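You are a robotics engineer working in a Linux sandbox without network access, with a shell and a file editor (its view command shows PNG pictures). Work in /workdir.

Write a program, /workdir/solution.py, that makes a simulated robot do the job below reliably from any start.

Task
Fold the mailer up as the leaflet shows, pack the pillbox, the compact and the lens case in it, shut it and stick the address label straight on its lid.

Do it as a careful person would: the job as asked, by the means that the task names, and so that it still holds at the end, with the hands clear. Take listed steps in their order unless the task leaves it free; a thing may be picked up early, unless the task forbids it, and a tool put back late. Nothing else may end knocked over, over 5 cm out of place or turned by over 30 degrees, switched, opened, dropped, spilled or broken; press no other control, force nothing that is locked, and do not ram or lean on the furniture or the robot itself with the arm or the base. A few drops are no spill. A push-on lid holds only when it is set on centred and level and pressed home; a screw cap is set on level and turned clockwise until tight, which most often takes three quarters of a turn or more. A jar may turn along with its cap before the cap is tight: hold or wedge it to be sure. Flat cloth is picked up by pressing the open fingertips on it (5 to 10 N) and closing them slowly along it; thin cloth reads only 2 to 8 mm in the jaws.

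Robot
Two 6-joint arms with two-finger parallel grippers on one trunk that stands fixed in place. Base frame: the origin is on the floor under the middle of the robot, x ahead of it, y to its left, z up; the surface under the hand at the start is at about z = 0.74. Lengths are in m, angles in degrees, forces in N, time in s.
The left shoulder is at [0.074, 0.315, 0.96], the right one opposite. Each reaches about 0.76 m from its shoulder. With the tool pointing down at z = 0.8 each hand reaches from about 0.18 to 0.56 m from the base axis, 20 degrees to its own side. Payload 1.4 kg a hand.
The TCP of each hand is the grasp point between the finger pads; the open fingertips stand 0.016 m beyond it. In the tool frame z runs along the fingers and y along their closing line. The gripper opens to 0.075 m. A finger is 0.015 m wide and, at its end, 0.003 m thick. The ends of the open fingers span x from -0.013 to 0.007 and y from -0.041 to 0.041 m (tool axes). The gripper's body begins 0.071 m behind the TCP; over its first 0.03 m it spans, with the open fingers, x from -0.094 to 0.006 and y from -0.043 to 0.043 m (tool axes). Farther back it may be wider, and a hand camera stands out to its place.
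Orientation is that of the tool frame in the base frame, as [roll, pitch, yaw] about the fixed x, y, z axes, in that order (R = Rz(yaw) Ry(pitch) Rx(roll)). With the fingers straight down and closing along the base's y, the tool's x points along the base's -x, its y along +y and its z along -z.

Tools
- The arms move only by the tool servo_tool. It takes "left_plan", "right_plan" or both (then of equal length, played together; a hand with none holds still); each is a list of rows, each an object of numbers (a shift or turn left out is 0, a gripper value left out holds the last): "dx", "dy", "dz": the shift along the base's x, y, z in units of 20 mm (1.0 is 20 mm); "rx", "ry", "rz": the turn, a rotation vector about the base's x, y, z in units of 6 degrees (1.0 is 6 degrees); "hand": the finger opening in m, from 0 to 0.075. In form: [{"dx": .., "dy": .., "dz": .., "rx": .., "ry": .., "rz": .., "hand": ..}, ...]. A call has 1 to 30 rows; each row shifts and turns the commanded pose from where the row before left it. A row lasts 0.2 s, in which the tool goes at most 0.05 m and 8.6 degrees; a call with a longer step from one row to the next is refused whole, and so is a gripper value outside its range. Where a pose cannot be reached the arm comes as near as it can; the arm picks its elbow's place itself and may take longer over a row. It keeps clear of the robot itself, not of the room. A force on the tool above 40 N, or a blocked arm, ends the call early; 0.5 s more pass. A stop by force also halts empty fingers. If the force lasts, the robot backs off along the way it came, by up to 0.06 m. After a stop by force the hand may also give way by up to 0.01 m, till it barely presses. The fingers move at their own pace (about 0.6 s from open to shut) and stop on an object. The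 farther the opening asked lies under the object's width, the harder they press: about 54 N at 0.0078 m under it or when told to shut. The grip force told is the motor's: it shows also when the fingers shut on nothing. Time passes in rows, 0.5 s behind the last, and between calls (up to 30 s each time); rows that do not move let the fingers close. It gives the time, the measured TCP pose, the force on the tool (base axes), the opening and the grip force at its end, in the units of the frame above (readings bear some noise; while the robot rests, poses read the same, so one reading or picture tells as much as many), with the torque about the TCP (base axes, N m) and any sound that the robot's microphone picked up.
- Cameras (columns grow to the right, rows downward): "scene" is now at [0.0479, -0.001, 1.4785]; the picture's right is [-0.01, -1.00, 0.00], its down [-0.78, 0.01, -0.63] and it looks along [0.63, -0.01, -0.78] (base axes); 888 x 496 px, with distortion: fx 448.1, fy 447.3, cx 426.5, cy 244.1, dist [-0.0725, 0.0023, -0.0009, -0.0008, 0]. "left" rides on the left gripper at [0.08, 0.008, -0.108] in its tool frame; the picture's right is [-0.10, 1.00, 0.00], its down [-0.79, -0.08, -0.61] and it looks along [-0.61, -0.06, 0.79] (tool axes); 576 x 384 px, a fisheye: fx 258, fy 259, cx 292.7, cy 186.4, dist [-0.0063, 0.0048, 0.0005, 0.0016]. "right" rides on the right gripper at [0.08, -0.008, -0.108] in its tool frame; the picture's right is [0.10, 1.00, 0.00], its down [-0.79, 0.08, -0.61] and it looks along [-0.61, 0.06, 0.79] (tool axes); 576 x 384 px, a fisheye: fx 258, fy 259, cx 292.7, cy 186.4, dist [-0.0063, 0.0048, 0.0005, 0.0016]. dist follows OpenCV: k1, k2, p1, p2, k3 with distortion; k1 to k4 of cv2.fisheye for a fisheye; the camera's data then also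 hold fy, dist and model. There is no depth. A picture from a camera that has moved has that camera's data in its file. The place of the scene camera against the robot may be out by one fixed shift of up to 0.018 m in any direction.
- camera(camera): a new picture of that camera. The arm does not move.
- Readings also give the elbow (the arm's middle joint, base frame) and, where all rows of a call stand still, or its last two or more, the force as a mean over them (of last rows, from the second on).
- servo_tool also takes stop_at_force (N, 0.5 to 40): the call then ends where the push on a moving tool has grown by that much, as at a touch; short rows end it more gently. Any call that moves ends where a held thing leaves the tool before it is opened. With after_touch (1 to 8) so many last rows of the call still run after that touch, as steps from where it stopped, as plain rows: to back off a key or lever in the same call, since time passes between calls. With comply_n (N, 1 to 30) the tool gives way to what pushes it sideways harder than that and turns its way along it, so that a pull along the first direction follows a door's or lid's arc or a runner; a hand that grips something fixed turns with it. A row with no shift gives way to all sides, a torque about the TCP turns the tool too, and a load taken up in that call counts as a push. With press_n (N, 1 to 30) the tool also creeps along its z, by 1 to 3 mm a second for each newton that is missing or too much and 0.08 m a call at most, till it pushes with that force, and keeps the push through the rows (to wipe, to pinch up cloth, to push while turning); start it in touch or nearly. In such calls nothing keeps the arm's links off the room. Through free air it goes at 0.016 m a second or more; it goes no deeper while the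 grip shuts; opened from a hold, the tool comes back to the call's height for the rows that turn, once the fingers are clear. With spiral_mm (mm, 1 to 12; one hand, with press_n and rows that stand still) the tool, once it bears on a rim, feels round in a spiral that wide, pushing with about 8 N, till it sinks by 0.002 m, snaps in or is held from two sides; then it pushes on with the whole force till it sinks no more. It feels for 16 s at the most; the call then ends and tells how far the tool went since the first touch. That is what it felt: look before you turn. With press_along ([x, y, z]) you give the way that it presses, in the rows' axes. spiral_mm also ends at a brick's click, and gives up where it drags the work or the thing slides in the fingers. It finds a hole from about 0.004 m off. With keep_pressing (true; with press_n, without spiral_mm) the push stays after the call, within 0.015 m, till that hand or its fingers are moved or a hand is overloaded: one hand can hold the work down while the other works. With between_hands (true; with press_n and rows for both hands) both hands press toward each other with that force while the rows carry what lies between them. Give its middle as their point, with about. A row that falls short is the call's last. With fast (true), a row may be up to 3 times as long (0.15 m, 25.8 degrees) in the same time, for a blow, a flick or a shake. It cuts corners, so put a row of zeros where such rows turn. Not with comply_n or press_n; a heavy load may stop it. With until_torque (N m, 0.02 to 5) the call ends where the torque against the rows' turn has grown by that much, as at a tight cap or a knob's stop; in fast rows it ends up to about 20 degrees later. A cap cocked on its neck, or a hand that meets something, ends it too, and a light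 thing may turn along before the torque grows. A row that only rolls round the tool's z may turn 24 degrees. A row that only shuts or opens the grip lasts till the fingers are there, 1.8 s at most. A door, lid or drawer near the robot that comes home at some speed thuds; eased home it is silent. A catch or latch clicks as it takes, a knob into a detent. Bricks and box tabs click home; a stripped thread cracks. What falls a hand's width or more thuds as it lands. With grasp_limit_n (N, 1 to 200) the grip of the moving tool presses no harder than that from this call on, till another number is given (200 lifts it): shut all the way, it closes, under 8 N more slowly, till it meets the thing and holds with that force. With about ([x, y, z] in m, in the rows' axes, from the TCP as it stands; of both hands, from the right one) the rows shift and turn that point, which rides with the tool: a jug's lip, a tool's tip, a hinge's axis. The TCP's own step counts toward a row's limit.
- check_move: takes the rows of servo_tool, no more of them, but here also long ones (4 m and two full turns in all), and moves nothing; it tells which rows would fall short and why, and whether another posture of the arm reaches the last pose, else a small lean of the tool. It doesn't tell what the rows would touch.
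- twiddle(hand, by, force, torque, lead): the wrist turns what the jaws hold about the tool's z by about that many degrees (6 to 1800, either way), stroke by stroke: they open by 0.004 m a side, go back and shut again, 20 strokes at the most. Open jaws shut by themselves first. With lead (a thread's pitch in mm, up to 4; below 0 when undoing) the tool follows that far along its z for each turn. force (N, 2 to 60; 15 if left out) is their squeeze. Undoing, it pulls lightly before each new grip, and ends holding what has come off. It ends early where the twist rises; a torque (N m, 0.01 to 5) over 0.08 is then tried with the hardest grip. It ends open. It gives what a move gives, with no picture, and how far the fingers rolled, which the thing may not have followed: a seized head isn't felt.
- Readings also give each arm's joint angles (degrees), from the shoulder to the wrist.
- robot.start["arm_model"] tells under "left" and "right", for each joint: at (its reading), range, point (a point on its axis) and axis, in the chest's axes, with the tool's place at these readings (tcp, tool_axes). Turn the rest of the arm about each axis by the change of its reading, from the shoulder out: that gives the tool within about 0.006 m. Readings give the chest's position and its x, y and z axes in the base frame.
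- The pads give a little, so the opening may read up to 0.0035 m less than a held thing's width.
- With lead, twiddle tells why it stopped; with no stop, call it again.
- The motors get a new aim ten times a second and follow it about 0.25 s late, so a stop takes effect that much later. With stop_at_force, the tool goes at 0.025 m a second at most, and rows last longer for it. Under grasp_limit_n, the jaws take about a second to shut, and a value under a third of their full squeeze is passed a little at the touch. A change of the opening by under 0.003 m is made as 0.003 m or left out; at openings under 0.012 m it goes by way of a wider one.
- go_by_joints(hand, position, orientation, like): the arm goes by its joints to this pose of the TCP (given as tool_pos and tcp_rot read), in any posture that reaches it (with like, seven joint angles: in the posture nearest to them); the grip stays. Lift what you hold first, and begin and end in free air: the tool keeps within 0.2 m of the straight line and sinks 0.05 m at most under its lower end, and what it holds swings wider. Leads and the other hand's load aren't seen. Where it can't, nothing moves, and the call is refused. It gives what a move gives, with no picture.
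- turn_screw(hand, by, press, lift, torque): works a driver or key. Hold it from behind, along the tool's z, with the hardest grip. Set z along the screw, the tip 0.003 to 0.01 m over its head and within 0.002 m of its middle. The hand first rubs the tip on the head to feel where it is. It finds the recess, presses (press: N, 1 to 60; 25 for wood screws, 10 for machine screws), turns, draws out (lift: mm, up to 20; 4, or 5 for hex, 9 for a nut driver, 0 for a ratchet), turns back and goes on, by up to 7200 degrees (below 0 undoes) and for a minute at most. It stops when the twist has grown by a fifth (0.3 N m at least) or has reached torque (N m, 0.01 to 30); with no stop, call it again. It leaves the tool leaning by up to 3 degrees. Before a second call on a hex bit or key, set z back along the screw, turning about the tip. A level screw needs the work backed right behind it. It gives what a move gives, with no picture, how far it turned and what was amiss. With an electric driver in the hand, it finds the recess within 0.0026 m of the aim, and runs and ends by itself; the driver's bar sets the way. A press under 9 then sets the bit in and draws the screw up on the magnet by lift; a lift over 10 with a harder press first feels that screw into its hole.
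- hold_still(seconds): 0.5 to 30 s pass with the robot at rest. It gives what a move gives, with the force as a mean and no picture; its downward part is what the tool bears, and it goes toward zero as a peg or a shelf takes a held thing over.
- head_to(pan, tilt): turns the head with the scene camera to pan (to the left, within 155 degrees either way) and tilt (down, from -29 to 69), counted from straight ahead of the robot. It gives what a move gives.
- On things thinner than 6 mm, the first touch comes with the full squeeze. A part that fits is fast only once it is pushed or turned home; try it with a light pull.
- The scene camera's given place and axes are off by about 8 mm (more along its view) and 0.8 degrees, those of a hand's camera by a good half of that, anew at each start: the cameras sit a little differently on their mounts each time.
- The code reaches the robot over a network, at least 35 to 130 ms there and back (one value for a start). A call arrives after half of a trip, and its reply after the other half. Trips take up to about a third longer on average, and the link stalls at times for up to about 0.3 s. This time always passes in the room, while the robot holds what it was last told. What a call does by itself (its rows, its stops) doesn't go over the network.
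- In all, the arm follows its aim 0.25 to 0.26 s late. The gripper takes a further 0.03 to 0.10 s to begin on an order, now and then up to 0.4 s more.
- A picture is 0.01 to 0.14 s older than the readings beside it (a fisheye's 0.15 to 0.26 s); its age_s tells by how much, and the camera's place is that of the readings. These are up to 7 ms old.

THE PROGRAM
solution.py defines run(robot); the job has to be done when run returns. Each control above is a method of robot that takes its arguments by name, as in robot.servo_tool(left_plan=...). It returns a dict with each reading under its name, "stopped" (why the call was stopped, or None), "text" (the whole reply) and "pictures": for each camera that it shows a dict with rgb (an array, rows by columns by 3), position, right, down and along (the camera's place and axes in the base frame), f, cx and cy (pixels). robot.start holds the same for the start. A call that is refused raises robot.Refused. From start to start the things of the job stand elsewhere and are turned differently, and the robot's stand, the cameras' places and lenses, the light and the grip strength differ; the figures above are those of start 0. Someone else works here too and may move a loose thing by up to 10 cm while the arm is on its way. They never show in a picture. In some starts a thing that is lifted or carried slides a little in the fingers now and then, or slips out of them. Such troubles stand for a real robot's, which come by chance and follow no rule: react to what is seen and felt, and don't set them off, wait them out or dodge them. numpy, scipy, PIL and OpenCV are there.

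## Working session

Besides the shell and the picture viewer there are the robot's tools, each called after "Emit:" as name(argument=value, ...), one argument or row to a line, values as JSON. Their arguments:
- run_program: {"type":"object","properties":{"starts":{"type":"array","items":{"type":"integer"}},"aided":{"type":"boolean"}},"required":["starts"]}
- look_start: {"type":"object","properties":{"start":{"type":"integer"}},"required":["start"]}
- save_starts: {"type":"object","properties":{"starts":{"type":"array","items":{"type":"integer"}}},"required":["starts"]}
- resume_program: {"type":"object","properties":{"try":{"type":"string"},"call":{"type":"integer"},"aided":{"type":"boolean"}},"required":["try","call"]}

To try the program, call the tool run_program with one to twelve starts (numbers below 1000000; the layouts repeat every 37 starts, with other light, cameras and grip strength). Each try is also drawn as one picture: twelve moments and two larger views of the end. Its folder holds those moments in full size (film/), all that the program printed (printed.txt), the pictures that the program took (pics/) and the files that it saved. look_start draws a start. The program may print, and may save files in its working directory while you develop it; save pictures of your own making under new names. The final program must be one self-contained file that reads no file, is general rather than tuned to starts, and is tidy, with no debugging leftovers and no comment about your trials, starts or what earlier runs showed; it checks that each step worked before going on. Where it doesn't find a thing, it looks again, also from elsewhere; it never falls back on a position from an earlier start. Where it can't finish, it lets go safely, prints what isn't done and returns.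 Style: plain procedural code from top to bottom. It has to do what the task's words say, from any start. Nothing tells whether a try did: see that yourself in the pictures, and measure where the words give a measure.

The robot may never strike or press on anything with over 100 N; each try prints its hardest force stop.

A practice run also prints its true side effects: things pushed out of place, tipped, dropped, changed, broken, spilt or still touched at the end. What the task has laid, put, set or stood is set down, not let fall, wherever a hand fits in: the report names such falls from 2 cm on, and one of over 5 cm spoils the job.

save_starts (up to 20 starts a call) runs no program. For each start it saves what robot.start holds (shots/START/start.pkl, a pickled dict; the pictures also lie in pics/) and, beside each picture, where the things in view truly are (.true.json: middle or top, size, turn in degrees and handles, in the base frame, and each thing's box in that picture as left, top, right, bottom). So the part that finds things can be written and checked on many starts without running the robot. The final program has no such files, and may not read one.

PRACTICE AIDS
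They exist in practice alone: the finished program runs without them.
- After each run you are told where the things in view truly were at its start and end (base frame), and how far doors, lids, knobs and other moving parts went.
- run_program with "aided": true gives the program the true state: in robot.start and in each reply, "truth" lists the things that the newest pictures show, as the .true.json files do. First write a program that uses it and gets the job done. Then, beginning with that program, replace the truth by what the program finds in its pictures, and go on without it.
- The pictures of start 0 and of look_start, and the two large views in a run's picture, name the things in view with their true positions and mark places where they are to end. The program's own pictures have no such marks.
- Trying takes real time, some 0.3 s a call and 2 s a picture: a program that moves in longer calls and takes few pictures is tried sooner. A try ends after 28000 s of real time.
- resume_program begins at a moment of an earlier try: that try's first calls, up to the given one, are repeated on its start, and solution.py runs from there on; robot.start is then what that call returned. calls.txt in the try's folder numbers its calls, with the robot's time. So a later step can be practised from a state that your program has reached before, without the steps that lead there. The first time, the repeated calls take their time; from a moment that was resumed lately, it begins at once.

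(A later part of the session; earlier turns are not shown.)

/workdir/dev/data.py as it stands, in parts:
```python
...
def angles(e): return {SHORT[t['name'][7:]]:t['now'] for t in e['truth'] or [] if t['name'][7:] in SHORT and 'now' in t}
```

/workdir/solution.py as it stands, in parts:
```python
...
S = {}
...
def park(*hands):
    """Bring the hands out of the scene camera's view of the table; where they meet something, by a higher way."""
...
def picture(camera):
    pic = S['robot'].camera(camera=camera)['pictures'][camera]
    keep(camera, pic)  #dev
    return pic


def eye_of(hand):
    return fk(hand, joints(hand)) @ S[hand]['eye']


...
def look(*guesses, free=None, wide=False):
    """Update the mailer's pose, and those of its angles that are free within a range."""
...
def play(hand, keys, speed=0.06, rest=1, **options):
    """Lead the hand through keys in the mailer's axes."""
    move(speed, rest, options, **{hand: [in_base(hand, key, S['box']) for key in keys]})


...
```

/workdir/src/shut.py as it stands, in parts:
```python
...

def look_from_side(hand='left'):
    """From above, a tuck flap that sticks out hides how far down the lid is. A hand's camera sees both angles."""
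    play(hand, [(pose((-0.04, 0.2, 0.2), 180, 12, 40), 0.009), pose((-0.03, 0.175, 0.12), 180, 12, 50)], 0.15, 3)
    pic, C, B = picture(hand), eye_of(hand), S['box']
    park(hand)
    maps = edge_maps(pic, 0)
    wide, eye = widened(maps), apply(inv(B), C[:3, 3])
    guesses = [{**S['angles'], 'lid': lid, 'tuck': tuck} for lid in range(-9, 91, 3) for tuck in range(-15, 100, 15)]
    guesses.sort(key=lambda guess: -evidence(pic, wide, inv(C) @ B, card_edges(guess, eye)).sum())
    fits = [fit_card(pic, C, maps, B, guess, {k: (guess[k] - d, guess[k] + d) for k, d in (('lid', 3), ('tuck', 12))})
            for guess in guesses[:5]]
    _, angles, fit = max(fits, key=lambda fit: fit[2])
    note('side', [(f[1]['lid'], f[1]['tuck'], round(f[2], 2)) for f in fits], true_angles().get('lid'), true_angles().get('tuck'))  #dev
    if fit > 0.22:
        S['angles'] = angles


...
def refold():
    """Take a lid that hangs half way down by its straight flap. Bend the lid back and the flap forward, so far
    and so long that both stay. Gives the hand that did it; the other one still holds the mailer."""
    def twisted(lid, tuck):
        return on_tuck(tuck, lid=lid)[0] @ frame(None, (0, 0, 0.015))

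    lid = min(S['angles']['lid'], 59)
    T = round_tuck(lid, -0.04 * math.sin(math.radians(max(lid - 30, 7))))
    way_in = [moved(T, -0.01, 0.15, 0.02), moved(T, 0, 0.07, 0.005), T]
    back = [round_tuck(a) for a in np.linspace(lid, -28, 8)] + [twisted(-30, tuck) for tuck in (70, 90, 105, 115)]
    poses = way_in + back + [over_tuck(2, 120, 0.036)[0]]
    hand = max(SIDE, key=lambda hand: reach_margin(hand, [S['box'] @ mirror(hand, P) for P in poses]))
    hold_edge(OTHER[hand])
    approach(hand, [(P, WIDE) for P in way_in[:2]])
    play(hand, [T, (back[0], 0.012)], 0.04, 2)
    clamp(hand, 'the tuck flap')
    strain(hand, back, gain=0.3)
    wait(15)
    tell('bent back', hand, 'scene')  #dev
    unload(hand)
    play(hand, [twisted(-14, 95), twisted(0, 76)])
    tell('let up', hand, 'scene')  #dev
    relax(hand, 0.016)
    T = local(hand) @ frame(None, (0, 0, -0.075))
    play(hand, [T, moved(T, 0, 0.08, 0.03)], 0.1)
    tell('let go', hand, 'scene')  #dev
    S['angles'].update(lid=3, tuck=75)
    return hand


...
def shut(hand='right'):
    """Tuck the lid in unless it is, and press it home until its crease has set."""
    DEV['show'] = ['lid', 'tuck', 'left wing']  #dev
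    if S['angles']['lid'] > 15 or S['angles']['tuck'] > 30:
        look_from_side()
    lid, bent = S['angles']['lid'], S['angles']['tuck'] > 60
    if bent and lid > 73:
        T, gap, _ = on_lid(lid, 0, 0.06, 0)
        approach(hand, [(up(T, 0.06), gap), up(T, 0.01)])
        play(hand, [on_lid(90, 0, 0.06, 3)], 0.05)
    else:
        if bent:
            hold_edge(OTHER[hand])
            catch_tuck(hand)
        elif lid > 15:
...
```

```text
truly, at the start (base frame, m): mailer middle [0.366, 0.001, 0.741], turned -86.0 degrees; pillbox middle [0.484, 0.271, 0.759], turned 175.0 degrees; mailer inside top [0.37, 0.001, 0.743], turned -86.0 degrees; compact middle [0.492, 0.351, 0.758], turned 175.0 degrees; lens case middle [0.499, 0.431, 0.758], turned 175.0 degrees; address label middle [0.343, -0.358, 0.815], turned -100.0 degrees; mailer right front ear middle [0.288, -0.115, 0.741], turned to -0.0 degrees (shut 90.0, open 0.0); mailer right outer wall middle [0.375, -0.119, 0.741], turned to -0.0 degrees (shut 90.0, open 0.0); mailer front wall middle [0.279, -0.006, 0.741], turned to 0.0 degrees (shut 90.0, open 0.0); mailer right wall top middle [0.377, -0.154, 0.741], turned to 0.0 degrees (shut 90.0, open 0.0); mailer right inner wall middle [0.38, -0.188, 0.741], turned to 0.0 degrees (shut 90.0, open 0.0); mailer right back ear middle [0.461, -0.103, 0.741], turned to 0.0 degrees (shut 90.0, open 0.0); mailer back wall middle [0.454, 0.007, 0.741], turned to -0.0 degrees (shut 90.0, open 0.0); mailer left front ear middle [0.272, 0.104, 0.741], turned to -0.0 degrees (shut 90.0, open 0.0); mailer left outer wall middle [0.358, 0.12, 0.741], turned to -0.0 degrees (shut 90.0, open 0.0); mailer right lid wing middle [0.548, -0.087, 0.741], turned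 to 0.0 degrees (shut 90.0, open 0.0)
truly, at the end (base frame, m): mailer middle [0.382, -0.008, 0.741], turned -91.0 degrees; compact middle [0.377, 0.02, 0.751], turned -173.0 degrees; address label middle [0.343, -0.358, 0.815], turned -100.0 degrees; label feeder middle [0.38, -0.365, 0.777], turned -100.0 degrees; lost property board middle [0.492, 0.356, 0.745], turned 175.0 degrees; mailer right wall top middle [0.381, -0.093, 0.805], turned to 84.7 degrees (shut 90.0, open 0.0); mailer left wall top middle [0.384, 0.077, 0.805], turned to 87.6 degrees (shut 90.0, open 0.0); mailer right lid wing middle [0.378, -0.083, 0.791], turned to 95.3 degrees (shut 90.0, open 0.0); mailer right outer wall middle [0.381, -0.096, 0.773], turned to 89.6 degrees (shut 90.0, open 0.0); mailer right inner wall middle [0.381, -0.089, 0.774], turned to 94.6 degrees (shut 90.0, open 0.0); mailer left lid wing middle [0.38, 0.068, 0.791], turned to 91.8 degrees (shut 90.0, open 0.0); mailer left outer wall middle [0.384, 0.081, 0.773], turned to 89.6 degrees (shut 90.0, open 0.0); mailer left inner wall middle [0.384, 0.074, 0.774], turned to 91.7 degrees (shut 90.0, open 0.0)
truly, parts that move: mailer right front ear turns from 90 (shut) to 0 (open) degrees: -0 at the start, -76.3 to 164.9 on the way, 89.5 at the end; mailer right outer wall turns from 90 (shut) to 0 (open) degrees: -0 at the start, -2.4 to 90.5 on the way, 89.6 at the end; mailer front wall turns from 90 (shut) to 0 (open) degrees: 0 at the start, -39.3 to 160.5 on the way, 89.4 at the end; mailer right wall top turns from 90 (shut) to 0 (open) degrees: 0 at the start, -3 to 87.3 on the way, 84.7 at the end; mailer right inner wall turns from 90 (shut) to 0 (open) degrees: 0 at the start, 0 to 134.8 on the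 way, 94.6 at the end; mailer right back ear turns from 90 (shut) to 0 (open) degrees: 0 at the start, 0 to 164.4 on the way, 89.5 at the end; mailer back wall turns from 90 (shut) to 0 (open) degrees: -0 at the start, -0.1 to 137.6 on the way, 90.9 at the end; mailer left front ear turns from 90 (shut) to 0 (open) degrees: -0 at the start, -76.3 to 166 on the way, 89.5 at the end
Stopped at shutting the lid: the lid does not stay shut.
Not done: shutting the lid, sticking the label on.

start 23: the program ran to its end; ended at 1297 s after 726 calls; force stops 1, the hardest at 40 N; side effects: none; picture: runs/142_start23/film.png
truly, at the start (base frame, m): mailer middle [0.381, 0.038, 0.741], turned -76.0 degrees; pillbox middle [0.558, 0.475, 0.759], turned -26.0 degrees; mailer inside top [0.385, 0.039, 0.743], turned -76.0 degrees; compact middle [0.522, 0.403, 0.758], turned -26.0 degrees; lens case middle [0.487, 0.332, 0.758], turned -26.0 degrees; address label middle [0.348, -0.372, 0.815], turned -76.0 degrees; label feeder middle [0.384, -0.363, 0.777], turned -76.0 degrees; mailer left inner wall middle [0.337, 0.221, 0.741], turned to 0.0 degrees (shut 90.0, open 0.0); mailer left wall top middle [0.345, 0.188, 0.741], turned to 0.0 degrees (shut 90.0, open 0.0); mailer left outer wall middle [0.353, 0.154, 0.741], turned to -0.0 degrees (shut 90.0, open 0.0); mailer left back ear middle [0.44, 0.165, 0.741], turned to 0.0 degrees (shut 90.0, open 0.0); mailer left front ear middle [0.271, 0.124, 0.741], turned to -0.0 degrees (shut 90.0, open 0.0); lost property board middle [0.52, 0.399, 0.745], turned -26.0 degrees; mailer left lid wing middle [0.527, 0.176, 0.741], turned to 0.0 degrees (shut 90.0, open 0.0); mailer right inner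 wall middle [0.426, -0.146, 0.741], turned to 0.0 degrees (shut 90.0, open 0.0); mailer back wall middle [0.467, 0.058, 0.741], turned to -0.0 degrees (shut 90.0, open 0.0)
truly, at the end (base frame, m): address label middle [0.348, -0.372, 0.815], turned -76.0 degrees; label feeder middle [0.384, -0.363, 0.777], turned -76.0 degrees; lost property board middle [0.52, 0.399, 0.745], turned -26.0 degrees; mailer left wall top middle [0.408, 0.092, 0.805], turned to 90.2 degrees (shut 90.0, open 0.0); mailer right wall top middle [0.426, -0.078, 0.805], turned to 85.8 degrees (shut 90.0, open 0.0); mailer left outer wall middle [0.408, 0.095, 0.773], turned to 89.6 degrees (shut 90.0, open 0.0); mailer left inner wall middle [0.408, 0.088, 0.774], turned to 89.2 degrees (shut 90.0, open 0.0); mailer left lid wing middle [0.41, 0.082, 0.78], turned to 93.0 degrees (shut 90.0, open 0.0); mailer right outer wall middle [0.426, -0.081, 0.773], turned to 89.6 degrees (shut 90.0, open 0.0); mailer right inner wall middle [0.426, -0.074, 0.774], turned to 93.6 degrees (shut 90.0, open 0.0); mailer right lid wing middle [0.426, -0.069, 0.78], turned to 92.4 degrees (shut 90.0, open 0.0)
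truly, parts that move: mailer left inner wall turns from 90 (shut) to 0 (open) degrees: 0 at the start, 0 to 132.7 on the way, 89.2 at the end; mailer left wall top turns from 90 (shut) to 0 (open) degrees: 0 at the start, -2.9 to 91.5 on the way, 90.2 at the end; mailer left outer wall turns from 90 (shut) to 0 (open) degrees: -0 at the start, -1.9 to 90.5 on the way, 89.6 at the end; mailer left back ear turns from 90 (shut) to 0 (open) degrees: 0 at the start, 0 to 159 on the way, 89.5 at the end; mailer left front ear turns from 90 (shut) to 0 (open) degrees: -0 at the start, -76.8 to 167.4 on the way, 89.5 at the end; mailer left lid wing turns from 90 (shut) to 0 (open) degrees: 0 at the start, -1.1 to 166.2 on the way, 93 at the end; mailer right inner wall turns from 90 (shut) to 0 (open) degrees: 0 at the start, -0.1 to 132.1 on the way, 93.6 at the end; mailer back wall turns from 90 (shut) to 0 (open) degrees: -0 at the start, -0.2 to 111.2 on the way, 90.9 at the end
```

```bash
cd /workdir; for s in 10 11 13 16 18 19 20 23 12; do echo "== $s"; sed -n '/===== shutting/,$p' runs/142_start$s/log.txt | grep -E "sabotage|TROUBLE|side |eased|handed|let go|REACH" | sed -E 's/np.float64//g; s/ at \[.*Fz/ Fz/' | cut -c1-170; done; echo; echo "== 14"; sed -n '/TROUBLE the lid/,$p' runs/142_start14/log.txt | sed -E 's/np.float64//g; s/ rot \[.*Fz/ Fz/' | cut -c1-170 | head -24; grep -h TROUBLE runs/142_*/log.txt | cut -d' ' -f2- | sort | uniq -c
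```

```text
== 10
617/1167 sabotage 5
622/1177 >> 69 handed right Fz 2.2 g 0.0742 0.1 [0.9, 44.7, 92.3]
646/1201 TROUBLE the lid would not go down with its flap bent
663/1231 side [(9.0, 44.7, (0.44)), (9.2, 45.3, (0.45)), (8.5, 48.0, (0.45)), (10.0, 76.5, (0.42)), (9.6, 48.0, (0.45))] 6.7 43.5
690/1284 >> 84 handed right Fz 4.3 g 0.0587 0.3 [9.3, 76.3, 92.4]
733/1338 >> 101 eased right Fz -4.1 g 0.0605 0.0 [90.3, 89.3, 92.3]
== 11
661/1235 sabotage 4
666/1246 >> 71 handed right Fz 2.4 g 0.0735 0.1 [0.6, 44.4, 95.2]
667/1246 TROUBLE the tuck flap has slipped from under the finger
684/1276 side [(3.0, 45.7, (0.43)), (3.0, 45.7, (0.43)), (3.3, 82.7, (0.4)), (3.0, 48.3, (0.43)), (2.0, 48.2, (0.45))] 0.6 44.4
712/1329 >> 78 handed right Fz 4.4 g 0.0575 0.8 [3.0, 74.6, 95.2]
753/1384 >> 94 eased right Fz -4.1 g 0.0595 0.1 [89.4, 90.3, 95.1]
== 13
668/1222 sabotage 4
673/1232 >> 73 handed right Fz 1.9 g 0.0749 0.0 [1.0, 44.9, 94.6]
697/1257 TROUBLE the lid would not go down with its flap bent
714/1284 side [(10.7, 41.3, (0.4)), (10.7, 41.3, (0.4)), (10.5, 48.0, (0.39)), (12.0, 38.8, (0.39)), (11.6, 74.4, (0.35))] 8.0 41.8
738/1333 >> 88 handed right Fz 5.8 g 0.0569 0.5 [8.8, 73.3, 94.6]
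779/1386 >> 104 eased right Fz -4.9 g 0.0605 0.1 [91.5, 88.1, None]
== 16
618/1135 sabotage 5
623/1145 >> 68 handed right Fz 1.4 g 0.0732 0.1 [0.7, 45.0, 93.1]
647/1169 TROUBLE the lid would not go down with its flap bent
664/1198 side [(3.0, 47.3, (0.43)), (3.0, 47.3, (0.43)), (2.8, 48.0, (0.43)), (4.5, 82.8, (0.4)), (1.5, 49.5, (0.43))] 1.5 42.4
692/1251 >> 82 handed right Fz 5.1 g 0.058 0.1 [2.1, 78.1, 93.1]
729/1299 >> 98 eased right Fz -4.6 g 0.06 0.0 [91.5, 88.1, None]
== 18
630/1193 sabotage 5
635/1203 >> 69 handed right Fz 2.3 g 0.0739 0.1 [1.5, 39.5, 90.9]
682/1262 >> 88 eased right Fz -4.6 g 0.0599 0.0 [54.7, 34.2, 90.9]
684/1268 TROUBLE the lid does not stay shut
701/1295 side [(60.8, 20.6, (0.41)), (58.3, 27.6, (0.48)), (58.5, 27.0, (0.47)), (57.0, 30.0, (0.46)), (57.5, -2.5, (0.4))] 54.7 34.2
740/1374 >> 95 let go right Fz -5.8 g 0.0157 0.0 [-1.9, 70.9, 90.8]
756/1390 TROUBLE the tuck flap would not bend
773/1420 side [(-7.3, 69.2, (0.37)), (-5.6, 68.1, (0.39)), (-4.5, 67.3, (0.4)), (-5.4, 95.4, (0.35)), (-7.5, 97.3, (0.32))] -5.0 61.6
819/1488 >> 122 eased right Fz -3.4 g 0.0605 0.1 [91.5, 88.1, None]
== 19
652/1157 sabotage 4
657/1167 >> 72 handed right Fz 2.1 g 0.0732 0.0 [0.8, 43.4, 92.1]
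658/1167 TROUBLE the tuck flap has slipped from under the finger
675/1196 side [(2.5, 46.8, (0.48)), (2.0, 47.5, (0.49)), (1.8, 48.0, (0.49)), (2.3, 84.5, (0.44)), (2.3, 84.5, (0.44))] 0.8 43.4
700/1244 >> 79 handed right Fz 3.8 g 0.0578 0.5 [1.0, 78.0, 92.1]
738/1292 >> 95 eased right Fz -5.0 g 0.0597 0.0 [91.2, 88.4, None]
== 20
623/1178 sabotage 5
628/1188 >> 72 handed right Fz 0.7 g 0.0733 0.0 [0.5, 45.1, 92.6]
648/1208 TROUBLE the lid would not go down with its flap bent
665/1239 side [(2.3, 47.5, (0.34)), (1.9, 48.1, (0.34)), (3.0, 46.2, (0.34)), (0.0, 52.7, (0.33)), (2.0, 86.8, (0.32))] 0.8 43.2
689/1288 >> 86 handed right Fz 1.9 g 0.0579 0.5 [1.6, 76.1, 92.7]
729/1342 >> 102 eased right Fz -4.4 g 0.0602 0.0 [91.1, 88.5, None]
== 23
633/1146 sabotage 4
638/1156 >> 68 handed right Fz 3.0 g 0.0741 0.2 [0.9, 44.8, 93.0]
639/1156 TROUBLE the tuck flap has slipped from under the finger
656/1185 side [(0.0, 44.7, (0.46)), (0.0, 44.7, (0.46)), (1.0, 42.0, (0.44)), (-0.5, 48.0, (0.42)), (0.0, 83.8, (0.39))] 0.9 44.8
682/1234 >> 75 handed right Fz 4.7 g 0.0591 0.1 [4.0, 70.8, 93.0]
723/1286 >> 91 eased right Fz -4.1 g 0.0598 0.0 [90.1, 89.5, 93.0]
== 12
612/1154 sabotage 5
617/1164 >> 69 handed right Fz 1.5 g 0.0738 0.1 [0.8, 44.3, 91.8]
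639/1185 TROUBLE the lid would not go down with its flap bent
656/1214 side [(9.8, 53.2, (0.35)), (12.5, 50.5, (0.33)), (9.8, 53.2, (0.35)), (9.5, 53.7, (0.35)), (18.0, 65.7, (0.33))] 6.9 42.8
695/1286 >> 85 handed right Fz 4.4 g 0.0598 0.0 [11.8, 54.7, 91.8]
713/1304 TROUBLE the lid would not go down with its flap bent
730/1333 side [(21.0, 58.8, (0.4)), (25.3, 48.6, (0.4)), (22.5, 55.8, (0.39)), (25.3, 48.6, (0.4)), (21.2, 63.6, (0.37))] 19.2 54.8
761/1397 >> 97 let go left Fz -3.1 g 0.0162 0.0 [-9.3, None, 91.9]
779/1414 TROUBLE the tuck flap would not bend

== 14
674/1217 TROUBLE the lid does not stay shut
675/1217   pic 91 scene trouble |
688/1235 look 92 q 0.54 err [ 0.8 -0.5] 1 lid=70() tuck=92()
691/1244 side [(70.5, -22.8, (0.52)), (70.5, -22.8, (0.52)), (70.9, 87.3, (0.55)), (70.3, -6.4, (0.5)), (72.0, 102.0, (0.59))] 68.5 104.0
703/1264 >> 94 over right at [-37.8 -14.7 101.8] off [-1.8 -0.7 -0.6] Fz 4.4 g 0.0721 0.1 [67.8, 104.0, 94.3]
705/1265 >> 95 on right at [-27.7 -17.1  96.4] off [ 0.6 -3.  -4.2] Fz 0.7 g 0.0721 0.1 [67.7, 104.0, 94.3]
707/1267 >> 96 caught right at [-25.2 -18.3  89.7] off [-4.8 -4.3 -7.4] Fz 2.7 g 0.057 0.2 [69.6, 105.0, 94.3]
709/1269 >> 97 swing 69 120 right at [-31.7 -18.9  77. ] off [-1.7 -4.9 -7.6] Fz 5.6 g 0.0283 2.6 [75.7, 127.9, 94.3]
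711/1271 >> 98 in 72 right at [-38.6 -22.5  76.9] off [-3.9 -8.4 -8.2] Fz 1.4 g 0.0347 0.1 [78.1, 99.3, 94.3]
713/1273 >> 99 in 75 right at [-39.4 -22.   77.1] off [-0.3 -7.9 -8.3] Fz 1.0 g 0.0406 0.5 [80.1, 98.0, 94.3]
715/1275 >> 100 in 81 right at [-45.2 -22.6  71.1] off [ 2.1 -8.5 -8.6] Fz 2.3 g 0.0549 0.9 [85.8, 93.7, 94.3]
717/1276 >> 101 in 88 right at [-50.8 -24.2  63.2] off [  0.1 -10.1  -7.1] Fz 12.3 g 0.0598 0.1 [91.3, 92.8, 94.3]
724/1299   pic 102 left  | box 391 6 -7 tilt 0
724/1299 >> 102 eased right at [-49.5 -14.9 149.4] off [ 1.5 -0.9  1.8] Fz -4.3 g 0.0598 0.1 [78.3, 99.2, 94.2]
726/1302 look 103 q 0.56 0.56 err [ 0.3 -0.1] 1 lid=80() tuck=94()
726/1302 TROUBLE the lid does not stay shut
727/1302   pic 104 scene trouble |
740/1320 look 105 q 0.57 err [ 0.3 -0.1] 1 lid=80() tuck=94()
743/1329 side [(80.0, 93.0, (0.65)), (81.0, 96.6, (0.64)), (80.0, 93.0, (0.65)), (90.0, 98.1, (0.57)), (90.0, 98.4, (0.57))] 78.3 99.2
754/1361 >> 107 eased right at [-49.  -14.  146.9] off [ 2.   0.  -0.7] Fz -4.8 g 0.0598 0.0 [79.0, 98.7, 94.2]
756/1364 look 108 q 0.57 0.57 err [ 0.4 -0.3] 1 lid=80() tuck=94()
756/1364 TROUBLE the lid does not stay shut
757/1364   pic 109 scene trouble |
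770/1382   pic 110 scene end |
      1 TROUBLE the compact was moved
      2 TROUBLE the lens case was moved
      9 TROUBLE the lid does not stay shut
      6 TROUBLE the lid would not go down with its flap bent
      3 TROUBLE the tuck flap has slipped from under the finger
      1 TROUBLE the tuck flap was missed
      2 TROUBLE the tuck flap would not bend
```

```bash
cd /workdir && for s in 14 17 22; do echo "== $s $(sed -n '/===== shutting/,$p' runs/142_start$s/log.txt | grep -E "swing (52|62|69)|eased" | sed -E 's/.*>> [0-9]+ (swing [0-9]+|eased).*\[([^]]*), [^,]*\]$/\1:[\2]/' | tr '\n' ' ')"; done
python3 - <<'E'
s=open('src/shut.py').read()
s=s.replace("    if bent and lid > 73:","    if bent and lid > 64:")
s=s.replace("""    S['angles'].update(lid=3, tuck=75)
    return hand
""","""    S['angles'].update(lid=0, tuck=70)
    with contextlib.suppress(Failed):
        look(free={'lid': (-15, 10)})
    return hand
""")
s=s.replace("""def look_from_side(hand='left'):
    \"\"\"From above, a tuck flap that sticks out hides how far down the lid is. A hand's camera sees both angles.\"\"\"
    play(hand, [""","""def look_from_side():
    \"\"\"From above, a tuck flap that sticks out hides how far down the lid is. A hand's camera sees both angles.\"\"\"
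    play('left', [""").replace("""    pic, C, B = picture(hand), eye_of(hand), S['box']
    park(hand)
""","""    pic, C, B = picture('left'), eye_of('left'), S['box']
    park('left')
""")
open('src/shut.py','w').write(s)
E
python3 dev/build.py final && python3 dev/lint.py; grep -nE "DEV|note\(|peek\(|tell\(|\bsab\b|sabotage|spoil_|#dev|open\(" solution.py; python3 -m pyflakes solution.py 2>&1 | head; cp solution.py dev/final_143.py; rm -rf src_143; cp -r src src_143; diff dev/final_134.py solution.py | grep -v '^<' | cut -c1-150
```

```text
== 14 swing 52:[45.7, 153.3] swing 62:[55.7, 153.4] swing 69:[65.9, 153.8] eased:[68.5, 104.0] swing 69:[75.7, 127.9] eased:[78.3, 99.2] eased:[79.0, 98.7] 
== 17 swing 52:[45.3, 153.3] swing 62:[54.9, 153.5] swing 69:[65.3, 154.4] eased:[62.6, 104.9] swing 52:[58.7, 133.0] swing 62:[66.2, 129.6] swing 69:[71.4, 127.3] eased:[77.3, 99.8] 
== 22 swing 52:[40.0, 151.4] swing 62:[53.4, 151.3] swing 69:[68.1, 154.2] eased:[49.3, 90.9] swing 52:[55.6, 139.4] swing 62:[61.7, 136.2] swing 69:[68.9, 134.0] eased:[77.2, 99.9] eased:[79.1, 98.7] 
2222 lines
unused top ['run']
dups []
never passed make_rim step
never passed make_creases step
never passed drag force
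never passed fold_front hand
never passed shut hand
never passed attempt tries
[(120, 27), (130, 2), (135, 0), (140, 0), (150, 0)]
python3.13: No module named pyflakes
751a752,755
> def widened(maps):
>     return np.array([[cv2.blur(cv2.dilate(m, np.ones((5, 5))), (3, 3)) for m in kind] for kind in maps])
> 
> 
754d757
756c759
---
>     return place_card(pic, C, widened(maps), B, edges, reach, 0.008, np.arange(-turn, turn + 1, 4))
1832c1835
---
>     return T, 0.034 if lid > 5 and tuck >= 120 else gap, push
1854,1856c1857,1868
---
> def pinch_tuck(hand):
>     """Push the tuck flap of the upright lid down past square."""
>     strain(hand, [over_tuck(0, 95, 0.04, (0, 0, -2.7))], 0.05, 0.4)
>     for force in (2.5, 3.5, 4.5, 6):
>         strain(hand, [over_tuck(0, 112, 0.04, (0.15 * force, 0, -force))], 0.05, 0.4)
>         if local(hand)[2, 3] < 0.167:
>             return
>     raise Failed('the tuck flap would not bend')
> 
> 
> def bend_tuck(hand):
>     """The other hand twists the upright lid's tuck flap forward, then holds the mailer. This one takes the flap over."""
1858,1859c1870
---
>     put_back()
1867a1879
>     S['angles'].update(lid=3, tuck=74)
1869c1881,1883
---
>         look(free={'lid': (-3, 10), 'tuck': (35, 85)})
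>     if S['angles']['tuck'] < 58:
>         raise Failed('the tuck flap has slipped from under the finger')
1871,1875c1885,1946
---
>     pinch_tuck(hand)
> 
> 
> def look_from_side():
>     """From above, a tuck flap that sticks out hides how far down the lid is. A hand's camera sees both angles."""
>     play('left', [(pose((-0.04, 0.2, 0.2), 180, 12, 40), 0.009), pose((-0.03, 0.175, 0.12), 180, 12, 50)], 0.15, 3)
>     pic, C, B = picture('left'), eye_of('left'), S['box']
>     park('left')
>     maps = edge_maps(pic, 0)
>     wide, eye = widened(maps), apply(inv(B), C[:3, 3])
>     guesses = [{**S['angles'], 'lid': lid, 'tuck': tuck} for lid in range(-9, 91, 3) for tuck in range(-15, 100, 15)]
>     guesses.sort(key=lambda guess: -evidence(pic, wide, inv(C) @ B, card_edges(guess, eye)).sum())
>     fits = [fit_card(pic, C, maps, B, guess, {k: (guess[k] - d, guess[k] + d) for k, d in (('lid', 3), ('tuck', 12))})
>             for guess in guesses[:5]]
>     _, angles, fit = max(fits, key=lambda fit: fit[2])
>     if fit > 0.22:
>         S['angles'] = angles
> 
> 
> def round_tuck(lid, aside=0.0):
>     """The hand far down over the tuck flap of a slanting lid, and leaning with it as far as it well can."""
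>     T = on_tuck(np.clip(lid + 8, 20, 45) - lid, lid=lid)[0]
>     return T @ frame(None, (0, aside, 0.015))
> 
> 
> def refold():
>     """Take a lid that hangs half way down by its straight flap. Bend the lid back and the flap forward, so far
>     and so long that both stay. Gives the hand that did it; the other one still holds the mailer."""
>     def twisted(lid, tuck):
>         return on_tuck(tuck, lid=lid)[0] @ frame(None, (0, 0, 0.015))
> 
>     lid = min(S['angles']['lid'], 59)
>     T = round_tuck(lid, -0.04 * math.sin(math.radians(max(lid - 30, 7))))
>     way_in = [moved(T, -0.01, 0.15, 0.02), moved(T, 0, 0.07, 0.005), T]
>     back = [round_tuck(a) for a in np.linspace(lid, -28, 8)] + [twisted(-30, tuck) for tuck in (70, 90, 105, 115)]
>     poses = way_in + back + [over_tuck(2, 120, 0.036)[0]]
>     hand = max(SIDE, key=lambda hand: reach_margin(hand, [S['box'] @ mirror(hand, P) for P in poses]))
>     hold_edge(OTHER[hand])
>     approach(hand, [(P, WIDE) for P in way_in[:2]])
>     play(hand, [T, (back[0], 0.012)], 0.04, 2)
>     clamp(hand, 'the tuck flap')
>     strain(hand, back, gain=0.3)
>     wait(15)
>     unload(hand)
>     play(hand, [twisted(-14, 95), twisted(0, 76)])
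>     relax(hand, 0.016)
>     T = local(hand) @ frame(None, (0, 0, -0.075))
>     play(hand, [T, moved(T, 0, 0.08, 0.03)], 0.1)
>     S['angles'].update(lid=0, tuck=70)
>     with contextlib.suppress(Failed):
>         look(free={'lid': (-15, 10)})
>     return hand
> 
> 
> def catch_tuck(hand):
>     """Put the fingers over a lid whose tuck flap stays bent by itself, and bend it further."""
>     lid, tuck = min(S['angles']['lid'], 60), S['angles']['tuck']
>     T, gap, _ = over_tuck(lid, tuck, 0.04, lift=0.015)
>     approach(hand, [(moved(T, -0.02, 0.12, 0.05), gap), moved(T, 0, 0.02, 0.02), T])
>     play(hand, [over_tuck(lid, 92, 0.04, (0.3, 0, -1.5))], 0.04)
>     if lid < 15:
>         pinch_tuck(hand)
1877c1948,1953
---
>         play(hand, [over_tuck(lid, 112, 0.036, (1, 0, -2))], 0.04)
> 
> 
> def tuck_in(hand, again):
>     """Keep the tuck flap bent while the lid swings down, until the flap is behind the front wall.
>     A lid that has been down before resists less: it gets a lighter push and a tighter pinch."""
1881,1884c1957,1962
---
>     for row in [row for row in swing if row[0] > S['angles']['lid'] - 9]:
>         T, gap, push = over_tuck(*row)
>         strain(hand, [(T, gap - 0.004, np.multiply(push, 0.65)) if again else (T, gap, push)], 0.05, 0.4)
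>         if S['reply'][hand + '_grip_force'] > 11 or np.linalg.norm((where(hand) - wanted(hand))[:3, 3]) > 0.034:
>             relax(hand, WIDE)
>             raise Failed('the lid would not go down with its flap bent')
1887c1965
---
>     leave_edge(OTHER[hand])
1900,1903c1978,1982
---
>     if S['angles']['lid'] > 15 or S['angles']['tuck'] > 30:
>         look_from_side()
>     lid, bent = S['angles']['lid'], S['angles']['tuck'] > 60
>     if bent and lid > 64:
>         T, gap, _ = on_lid(lid, 0, 0.06, 0)
1905a1985,1994
>     else:
>         if bent:
>             hold_edge(OTHER[hand])
>             catch_tuck(hand)
>         elif lid > 15:
>             hand = refold()
>             catch_tuck(hand)
>         else:
>             bend_tuck(hand)
>         tuck_in(hand, again=lid > 15)
2021c2110
---
>     look(free={'lid': (73, 93), 'tuck': (85, 110)})
```

Emit:
run_program(
  starts=[1232,1233,1234,1235,1236,1237,1238,1239,1240,1241,1242,1243],
)

```text
start 1232: the program ran to its end; ended at 1299 s after 731 calls; force stops 1, the hardest at 40 N; side effects: none; picture: runs/143_start1232/film.png
truly, at the start (base frame, m): mailer middle [0.475, -0.061, 0.741], turned -106.0 degrees; pillbox middle [0.504, 0.367, 0.759], turned 117.0 degrees; mailer inside top [0.479, -0.062, 0.743], turned -106.0 degrees; compact middle [0.575, 0.403, 0.758], turned 117.0 degrees; lens case middle [0.646, 0.439, 0.758], turned 117.0 degrees; address label middle [0.546, -0.36, 0.815], turned -78.0 degrees; mailer right inner wall middle [0.425, -0.243, 0.741], turned to 0.0 degrees (shut 90.0, open 0.0); mailer right wall top middle [0.434, -0.21, 0.741], turned to 0.0 degrees (shut 90.0, open 0.0); label feeder middle [0.583, -0.352, 0.777], turned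 -78.0 degrees; mailer right front ear middle [0.362, -0.144, 0.741], turned to -0.0 degrees (shut 90.0, open 0.0); mailer right outer wall middle [0.443, -0.176, 0.741], turned to -0.0 degrees (shut 90.0, open 0.0); mailer right back ear middle [0.529, -0.19, 0.741], turned to 0.0 degrees (shut 90.0, open 0.0); lost property board middle [0.58, 0.405, 0.745], turned 117.0 degrees
truly, at the end (base frame, m): mailer middle [0.418, -0.006, 0.741], turned -91.0 degrees; pillbox middle [0.457, -0.011, 0.752], turned 89.0 degrees; compact middle [0.41, 0.025, 0.751], turned 150.0 degrees; lens case middle [0.403, -0.034, 0.751], turned -91.0 degrees; address label middle [0.419, -0.024, 0.805], turned -92.0 degrees; label feeder middle [0.583, -0.352, 0.777], turned -78.0 degrees; mailer right wall top middle [0.416, -0.091, 0.805], turned to 86.4 degrees (shut 90.0, open 0.0); lost property board middle [0.58, 0.405, 0.745], turned 117.0 degrees; mailer left wall top middle [0.42, 0.079, 0.805], turned to 87.1 degrees (shut 90.0, open 0.0); mailer right outer wall middle [0.416, -0.095, 0.773], turned to 89.6 degrees (shut 90.0, open 0.0); mailer right inner wall middle [0.416, -0.087, 0.774], turned to 93.0 degrees (shut 90.0, open 0.0); mailer right lid wing middle [0.417, -0.082, 0.779], turned to 91.6 degrees (shut 90.0, open 0.0); mailer left outer wall middle [0.421, 0.082, 0.773], turned to 89.6 degrees (shut 90.0, open 0.0); mailer left inner wall middle [0.42, 0.075, 0.774], turned to 92.2 degrees (shut 90.0, open 0.0); mailer left lid wing middle [0.421, 0.07, 0.78], turned to 92.5 degrees (shut 90.0, open 0.0)
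truly, parts that move: mailer right inner wall turns from 90 (shut) to 0 (open) degrees: 0 at the start, 0 to 128.9 on the way, 93 at the end; mailer right wall top turns from 90 (shut) to 0 (open) degrees: 0 at the start, -3 to 88.2 on the way, 86.4 at the end; mailer right front ear turns from 90 (shut) to 0 (open) degrees: -0 at the start, -75.6 to 168.7 on the way, 89.5 at the end; mailer right outer wall turns from 90 (shut) to 0 (open) degrees: -0 at the start, -1.6 to 90.5 on the way, 89.6 at the end; mailer right back ear turns from 90 (shut) to 0 (open) degrees: 0 at the start, -0.1 to 161.3 on the way, 89.5 at the end; mailer left front ear turns from 90 (shut) to 0 (open) degrees: -0 at the start, -75.6 to 168.5 on the way, 89.5 at the end; mailer front wall turns from 90 (shut) to 0 (open) degrees: 0 at the start, -40.7 to 160.3 on the way, 89.4 at the end; mailer left outer wall turns from 90 (shut) to 0 (open) degrees: -0 at the start, -1.9 to 90.5 on the way, 89.6 at the end
The mailer is packed, shut and labelled.

start 1233: the program ran to its end; ended at 1230 s after 667 calls; force stops 0; side effects: none; picture: runs/143_start1233/film.png
truly, at the start (base frame, m): mailer middle [0.417, -0.044, 0.741], turned -30.0 degrees; pillbox middle [0.483, 0.462, 0.759], turned 7.0 degrees; mailer inside top [0.419, -0.041, 0.743], turned -30.0 degrees; compact middle [0.493, 0.383, 0.758], turned 7.0 degrees; lens case middle [0.503, 0.304, 0.758], turned 7.0 degrees; address label middle [0.471, -0.375, 0.815], turned -93.0 degrees; label feeder middle [0.509, -0.377, 0.777], turned -93.0 degrees; lost property board middle [0.494, 0.378, 0.745], turned 7.0 degrees; mailer right front ear middle [0.469, -0.174, 0.741], turned to -0.0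 degrees (shut 90.0, open 0.0); mailer front wall middle [0.374, -0.12, 0.741], turned to 0.0 degrees (shut 90.0, open 0.0); mailer left front ear middle [0.279, -0.064, 0.741], turned to -0.0 degrees (shut 90.0, open 0.0); mailer right outer wall middle [0.521, -0.104, 0.741], turned to -0.0 degrees (shut 90.0, open 0.0)
truly, at the end (base frame, m): mailer middle [0.421, -0.019, 0.741], turned -87.0 degrees; lens case middle [0.409, -0.053, 0.751], turned -84.0 degrees; address label middle [0.423, -0.038, 0.804], turned -88.0 degrees; label feeder middle [0.509, -0.377, 0.777], turned -93.0 degrees; lost property board middle [0.494, 0.378, 0.745], turned 7.0 degrees; mailer right wall top middle [0.426, -0.104, 0.805], turned to 85.5 degrees (shut 90.0, open 0.0); mailer right outer wall middle [0.426, -0.107, 0.773], turned to 89.6 degrees (shut 90.0, open 0.0); mailer right inner wall middle [0.426, -0.1, 0.774], turned to 93.8 degrees (shut 90.0, open 0.0); mailer left wall top middle [0.417, 0.066, 0.805], turned to 86.8 degrees (shut 90.0, open 0.0)
truly, parts that move: mailer right front ear turns from 90 (shut) to 0 (open) degrees: -0 at the start, -76.8 to 167.9 on the way, 89.5 at the end; mailer front wall turns from 90 (shut) to 0 (open) degrees: 0 at the start, -40.3 to 160.7 on the way, 89.4 at the end; mailer left front ear turns from 90 (shut) to 0 (open) degrees: -0 at the start, -76.8 to 166 on the way, 89.5 at the end; mailer right outer wall turns from 90 (shut) to 0 (open) degrees: -0 at the start, -2.3 to 90.4 on the way, 89.6 at the end; mailer left lid wing turns from 90 (shut) to 0 (open) degrees: 0 at the start, -1 to 163.9 on the way, 91.3 at the end; mailer left outer wall turns from 90 (shut) to 0 (open) degrees: -0 at the start, -2.2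 to 90.5 on the way, 89.6 at the end; mailer left back ear turns from 90 (shut) to 0 (open) degrees: 0 at the start, 0 to 157.9 on the way, 90 at the end; mailer left wall top turns from 90 (shut) to 0 (open) degrees: -0 at the start, -2.7 to 88 on the way, 86.8 at the end
The mailer is packed, shut and labelled.

start 1234: the program ran to its end; ended at 1249 s after 685 calls; force stops 0; side effects: none; picture: runs/143_start1234/film.png
truly, at the start (base frame, m): mailer middle [0.473, 0.079, 0.741], turned -87.0 degrees; pillbox middle [0.57, 0.447, 0.759], turned -88.0 degrees; mailer inside top [0.477, 0.079, 0.743], turned -87.0 degrees; compact middle [0.49, 0.444, 0.758], turned -88.0 degrees; lens case middle [0.41, 0.44, 0.758], turned -88.0 degrees; address label middle [0.503, -0.288, 0.815], turned -89.0 degrees; label feeder middle [0.541, -0.287, 0.777], turned -89.0 degrees; mailer right inner wall middle [0.483, -0.11, 0.741], turned to 0.0 degrees (shut 90.0, open 0.0); mailer right wall top middle [0.482, -0.075, 0.741], turned to 0.0 degrees (shut 90.0, open 0.0); mailer right front ear middle [0.393, -0.035, 0.741], turned to -0.0 degrees (shut 90.0, open 0.0); lost property board middle [0.485, 0.444, 0.745], turned -88.0 degrees; mailer right outer wall middle [0.48, -0.041, 0.741], turned to -0.0 degrees (shut 90.0, open 0.0)
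truly, at the end (base frame, m): lens case middle [0.422, 0.014, 0.751], turned 91.0 degrees; address label middle [0.438, 0.029, 0.804], turned -89.0 degrees; lost property board middle [0.485, 0.444, 0.745], turned -88.0 degrees; mailer left wall top middle [0.433, 0.132, 0.805], turned to 87.4 degrees (shut 90.0, open 0.0); label feeder middle [0.541, -0.287, 0.777], turned -88.0 degrees; mailer left outer wall middle [0.433, 0.136, 0.773], turned to 89.6 degrees (shut 90.0, open 0.0); mailer left inner wall middle [0.433, 0.129, 0.774], turned to 92.0 degrees (shut 90.0, open 0.0); mailer lid middle [0.435, 0.047, 0.802], turned to 91.5 degrees (shut 90.0, open 0.0); mailer front wall middle [0.378, 0.046, 0.773], turned to 89.4 degrees (shut 90.0, open 0.0)
truly, parts that move: mailer right inner wall turns from 90 (shut) to 0 (open) degrees: 0 at the start, -0.1 to 125.7 on the way, 94.3 at the end; mailer right wall top turns from 90 (shut) to 0 (open) degrees: 0 at the start, -2.8 to 87.5 on the way, 85.1 at the end; mailer right front ear turns from 90 (shut) to 0 (open) degrees: -0 at the start, -32.4 to 168.5 on the way, 89.5 at the end; mailer right outer wall turns from 90 (shut) to 0 (open) degrees: -0 at the start, -2.1 to 90.4 on the way, 89.6 at the end; mailer left inner wall turns from 90 (shut) to 0 (open) degrees: 0 at the start, -0.2 to 136.1 on the way, 92 at the end; mailer left front ear turns from 90 (shut) to 0 (open) degrees: -0 at the start, -32.4 to 163.2 on the way, 89.5 at the end; mailer left wall top turns from 90 (shut) to 0 (open) degrees: 0 at the start, -3 to 88.5 on the way, 87.4 at the end; mailer left outer wall turns from 90 (shut) to 0 (open) degrees: -0 at the start, -2.2 to 90.5 on the way, 89.6 at the end
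The mailer is packed, shut and labelled.

start 1235: the program ran to its end; ended at 1242 s after 678 calls; force stops 0; side effects: none; picture: runs/143_start1235/film.png
truly, at the start (base frame, m): mailer middle [0.374, 0.048, 0.741], turned -74.0 degrees; pillbox middle [0.592, 0.427, 0.759], turned -45.0 degrees; mailer inside top [0.377, 0.049, 0.743], turned -74.0 degrees; compact middle [0.535, 0.37, 0.758], turned -45.0 degrees; lens case middle [0.478, 0.313, 0.758], turned -45.0 degrees; address label middle [0.403, -0.327, 0.815], turned -97.0 degrees; mailer front wall middle [0.289, 0.025, 0.741], turned to 0.0 degrees (shut 90.0, open 0.0); mailer right front ear middle [0.32, -0.081, 0.741], turned to -0.0 degrees (shut 90.0, open 0.0); mailer left front ear middle [0.26, 0.131, 0.741], turned to -0.0 degrees (shut 90.0, open 0.0); mailer right outer wall middle [0.406, -0.067, 0.741], turned to -0.0 degrees (shut 90.0, open 0.0); mailer left outer wall middle [0.341, 0.164, 0.741], turned to -0.0 degrees (shut 90.0, open 0.0); mailer right wall top middle [0.415, -0.101, 0.741], turned to 0.0 degrees (shut 90.0, open 0.0); mailer left wall top middle [0.332, 0.198, 0.741], turned to 0.0 degrees (shut 90.0, open 0.0); mailer back wall middle [0.458, 0.072, 0.741], turned to -0.0 degrees (shut 90.0, open 0.0); mailer right inner wall middle [0.425, -0.134, 0.741], turned to 0.0 degrees (shut 90.0, open 0.0); mailer right back ear middle [0.487, -0.034, 0.741], turned to 0.0 degrees (shut 90.0, open 0.0)
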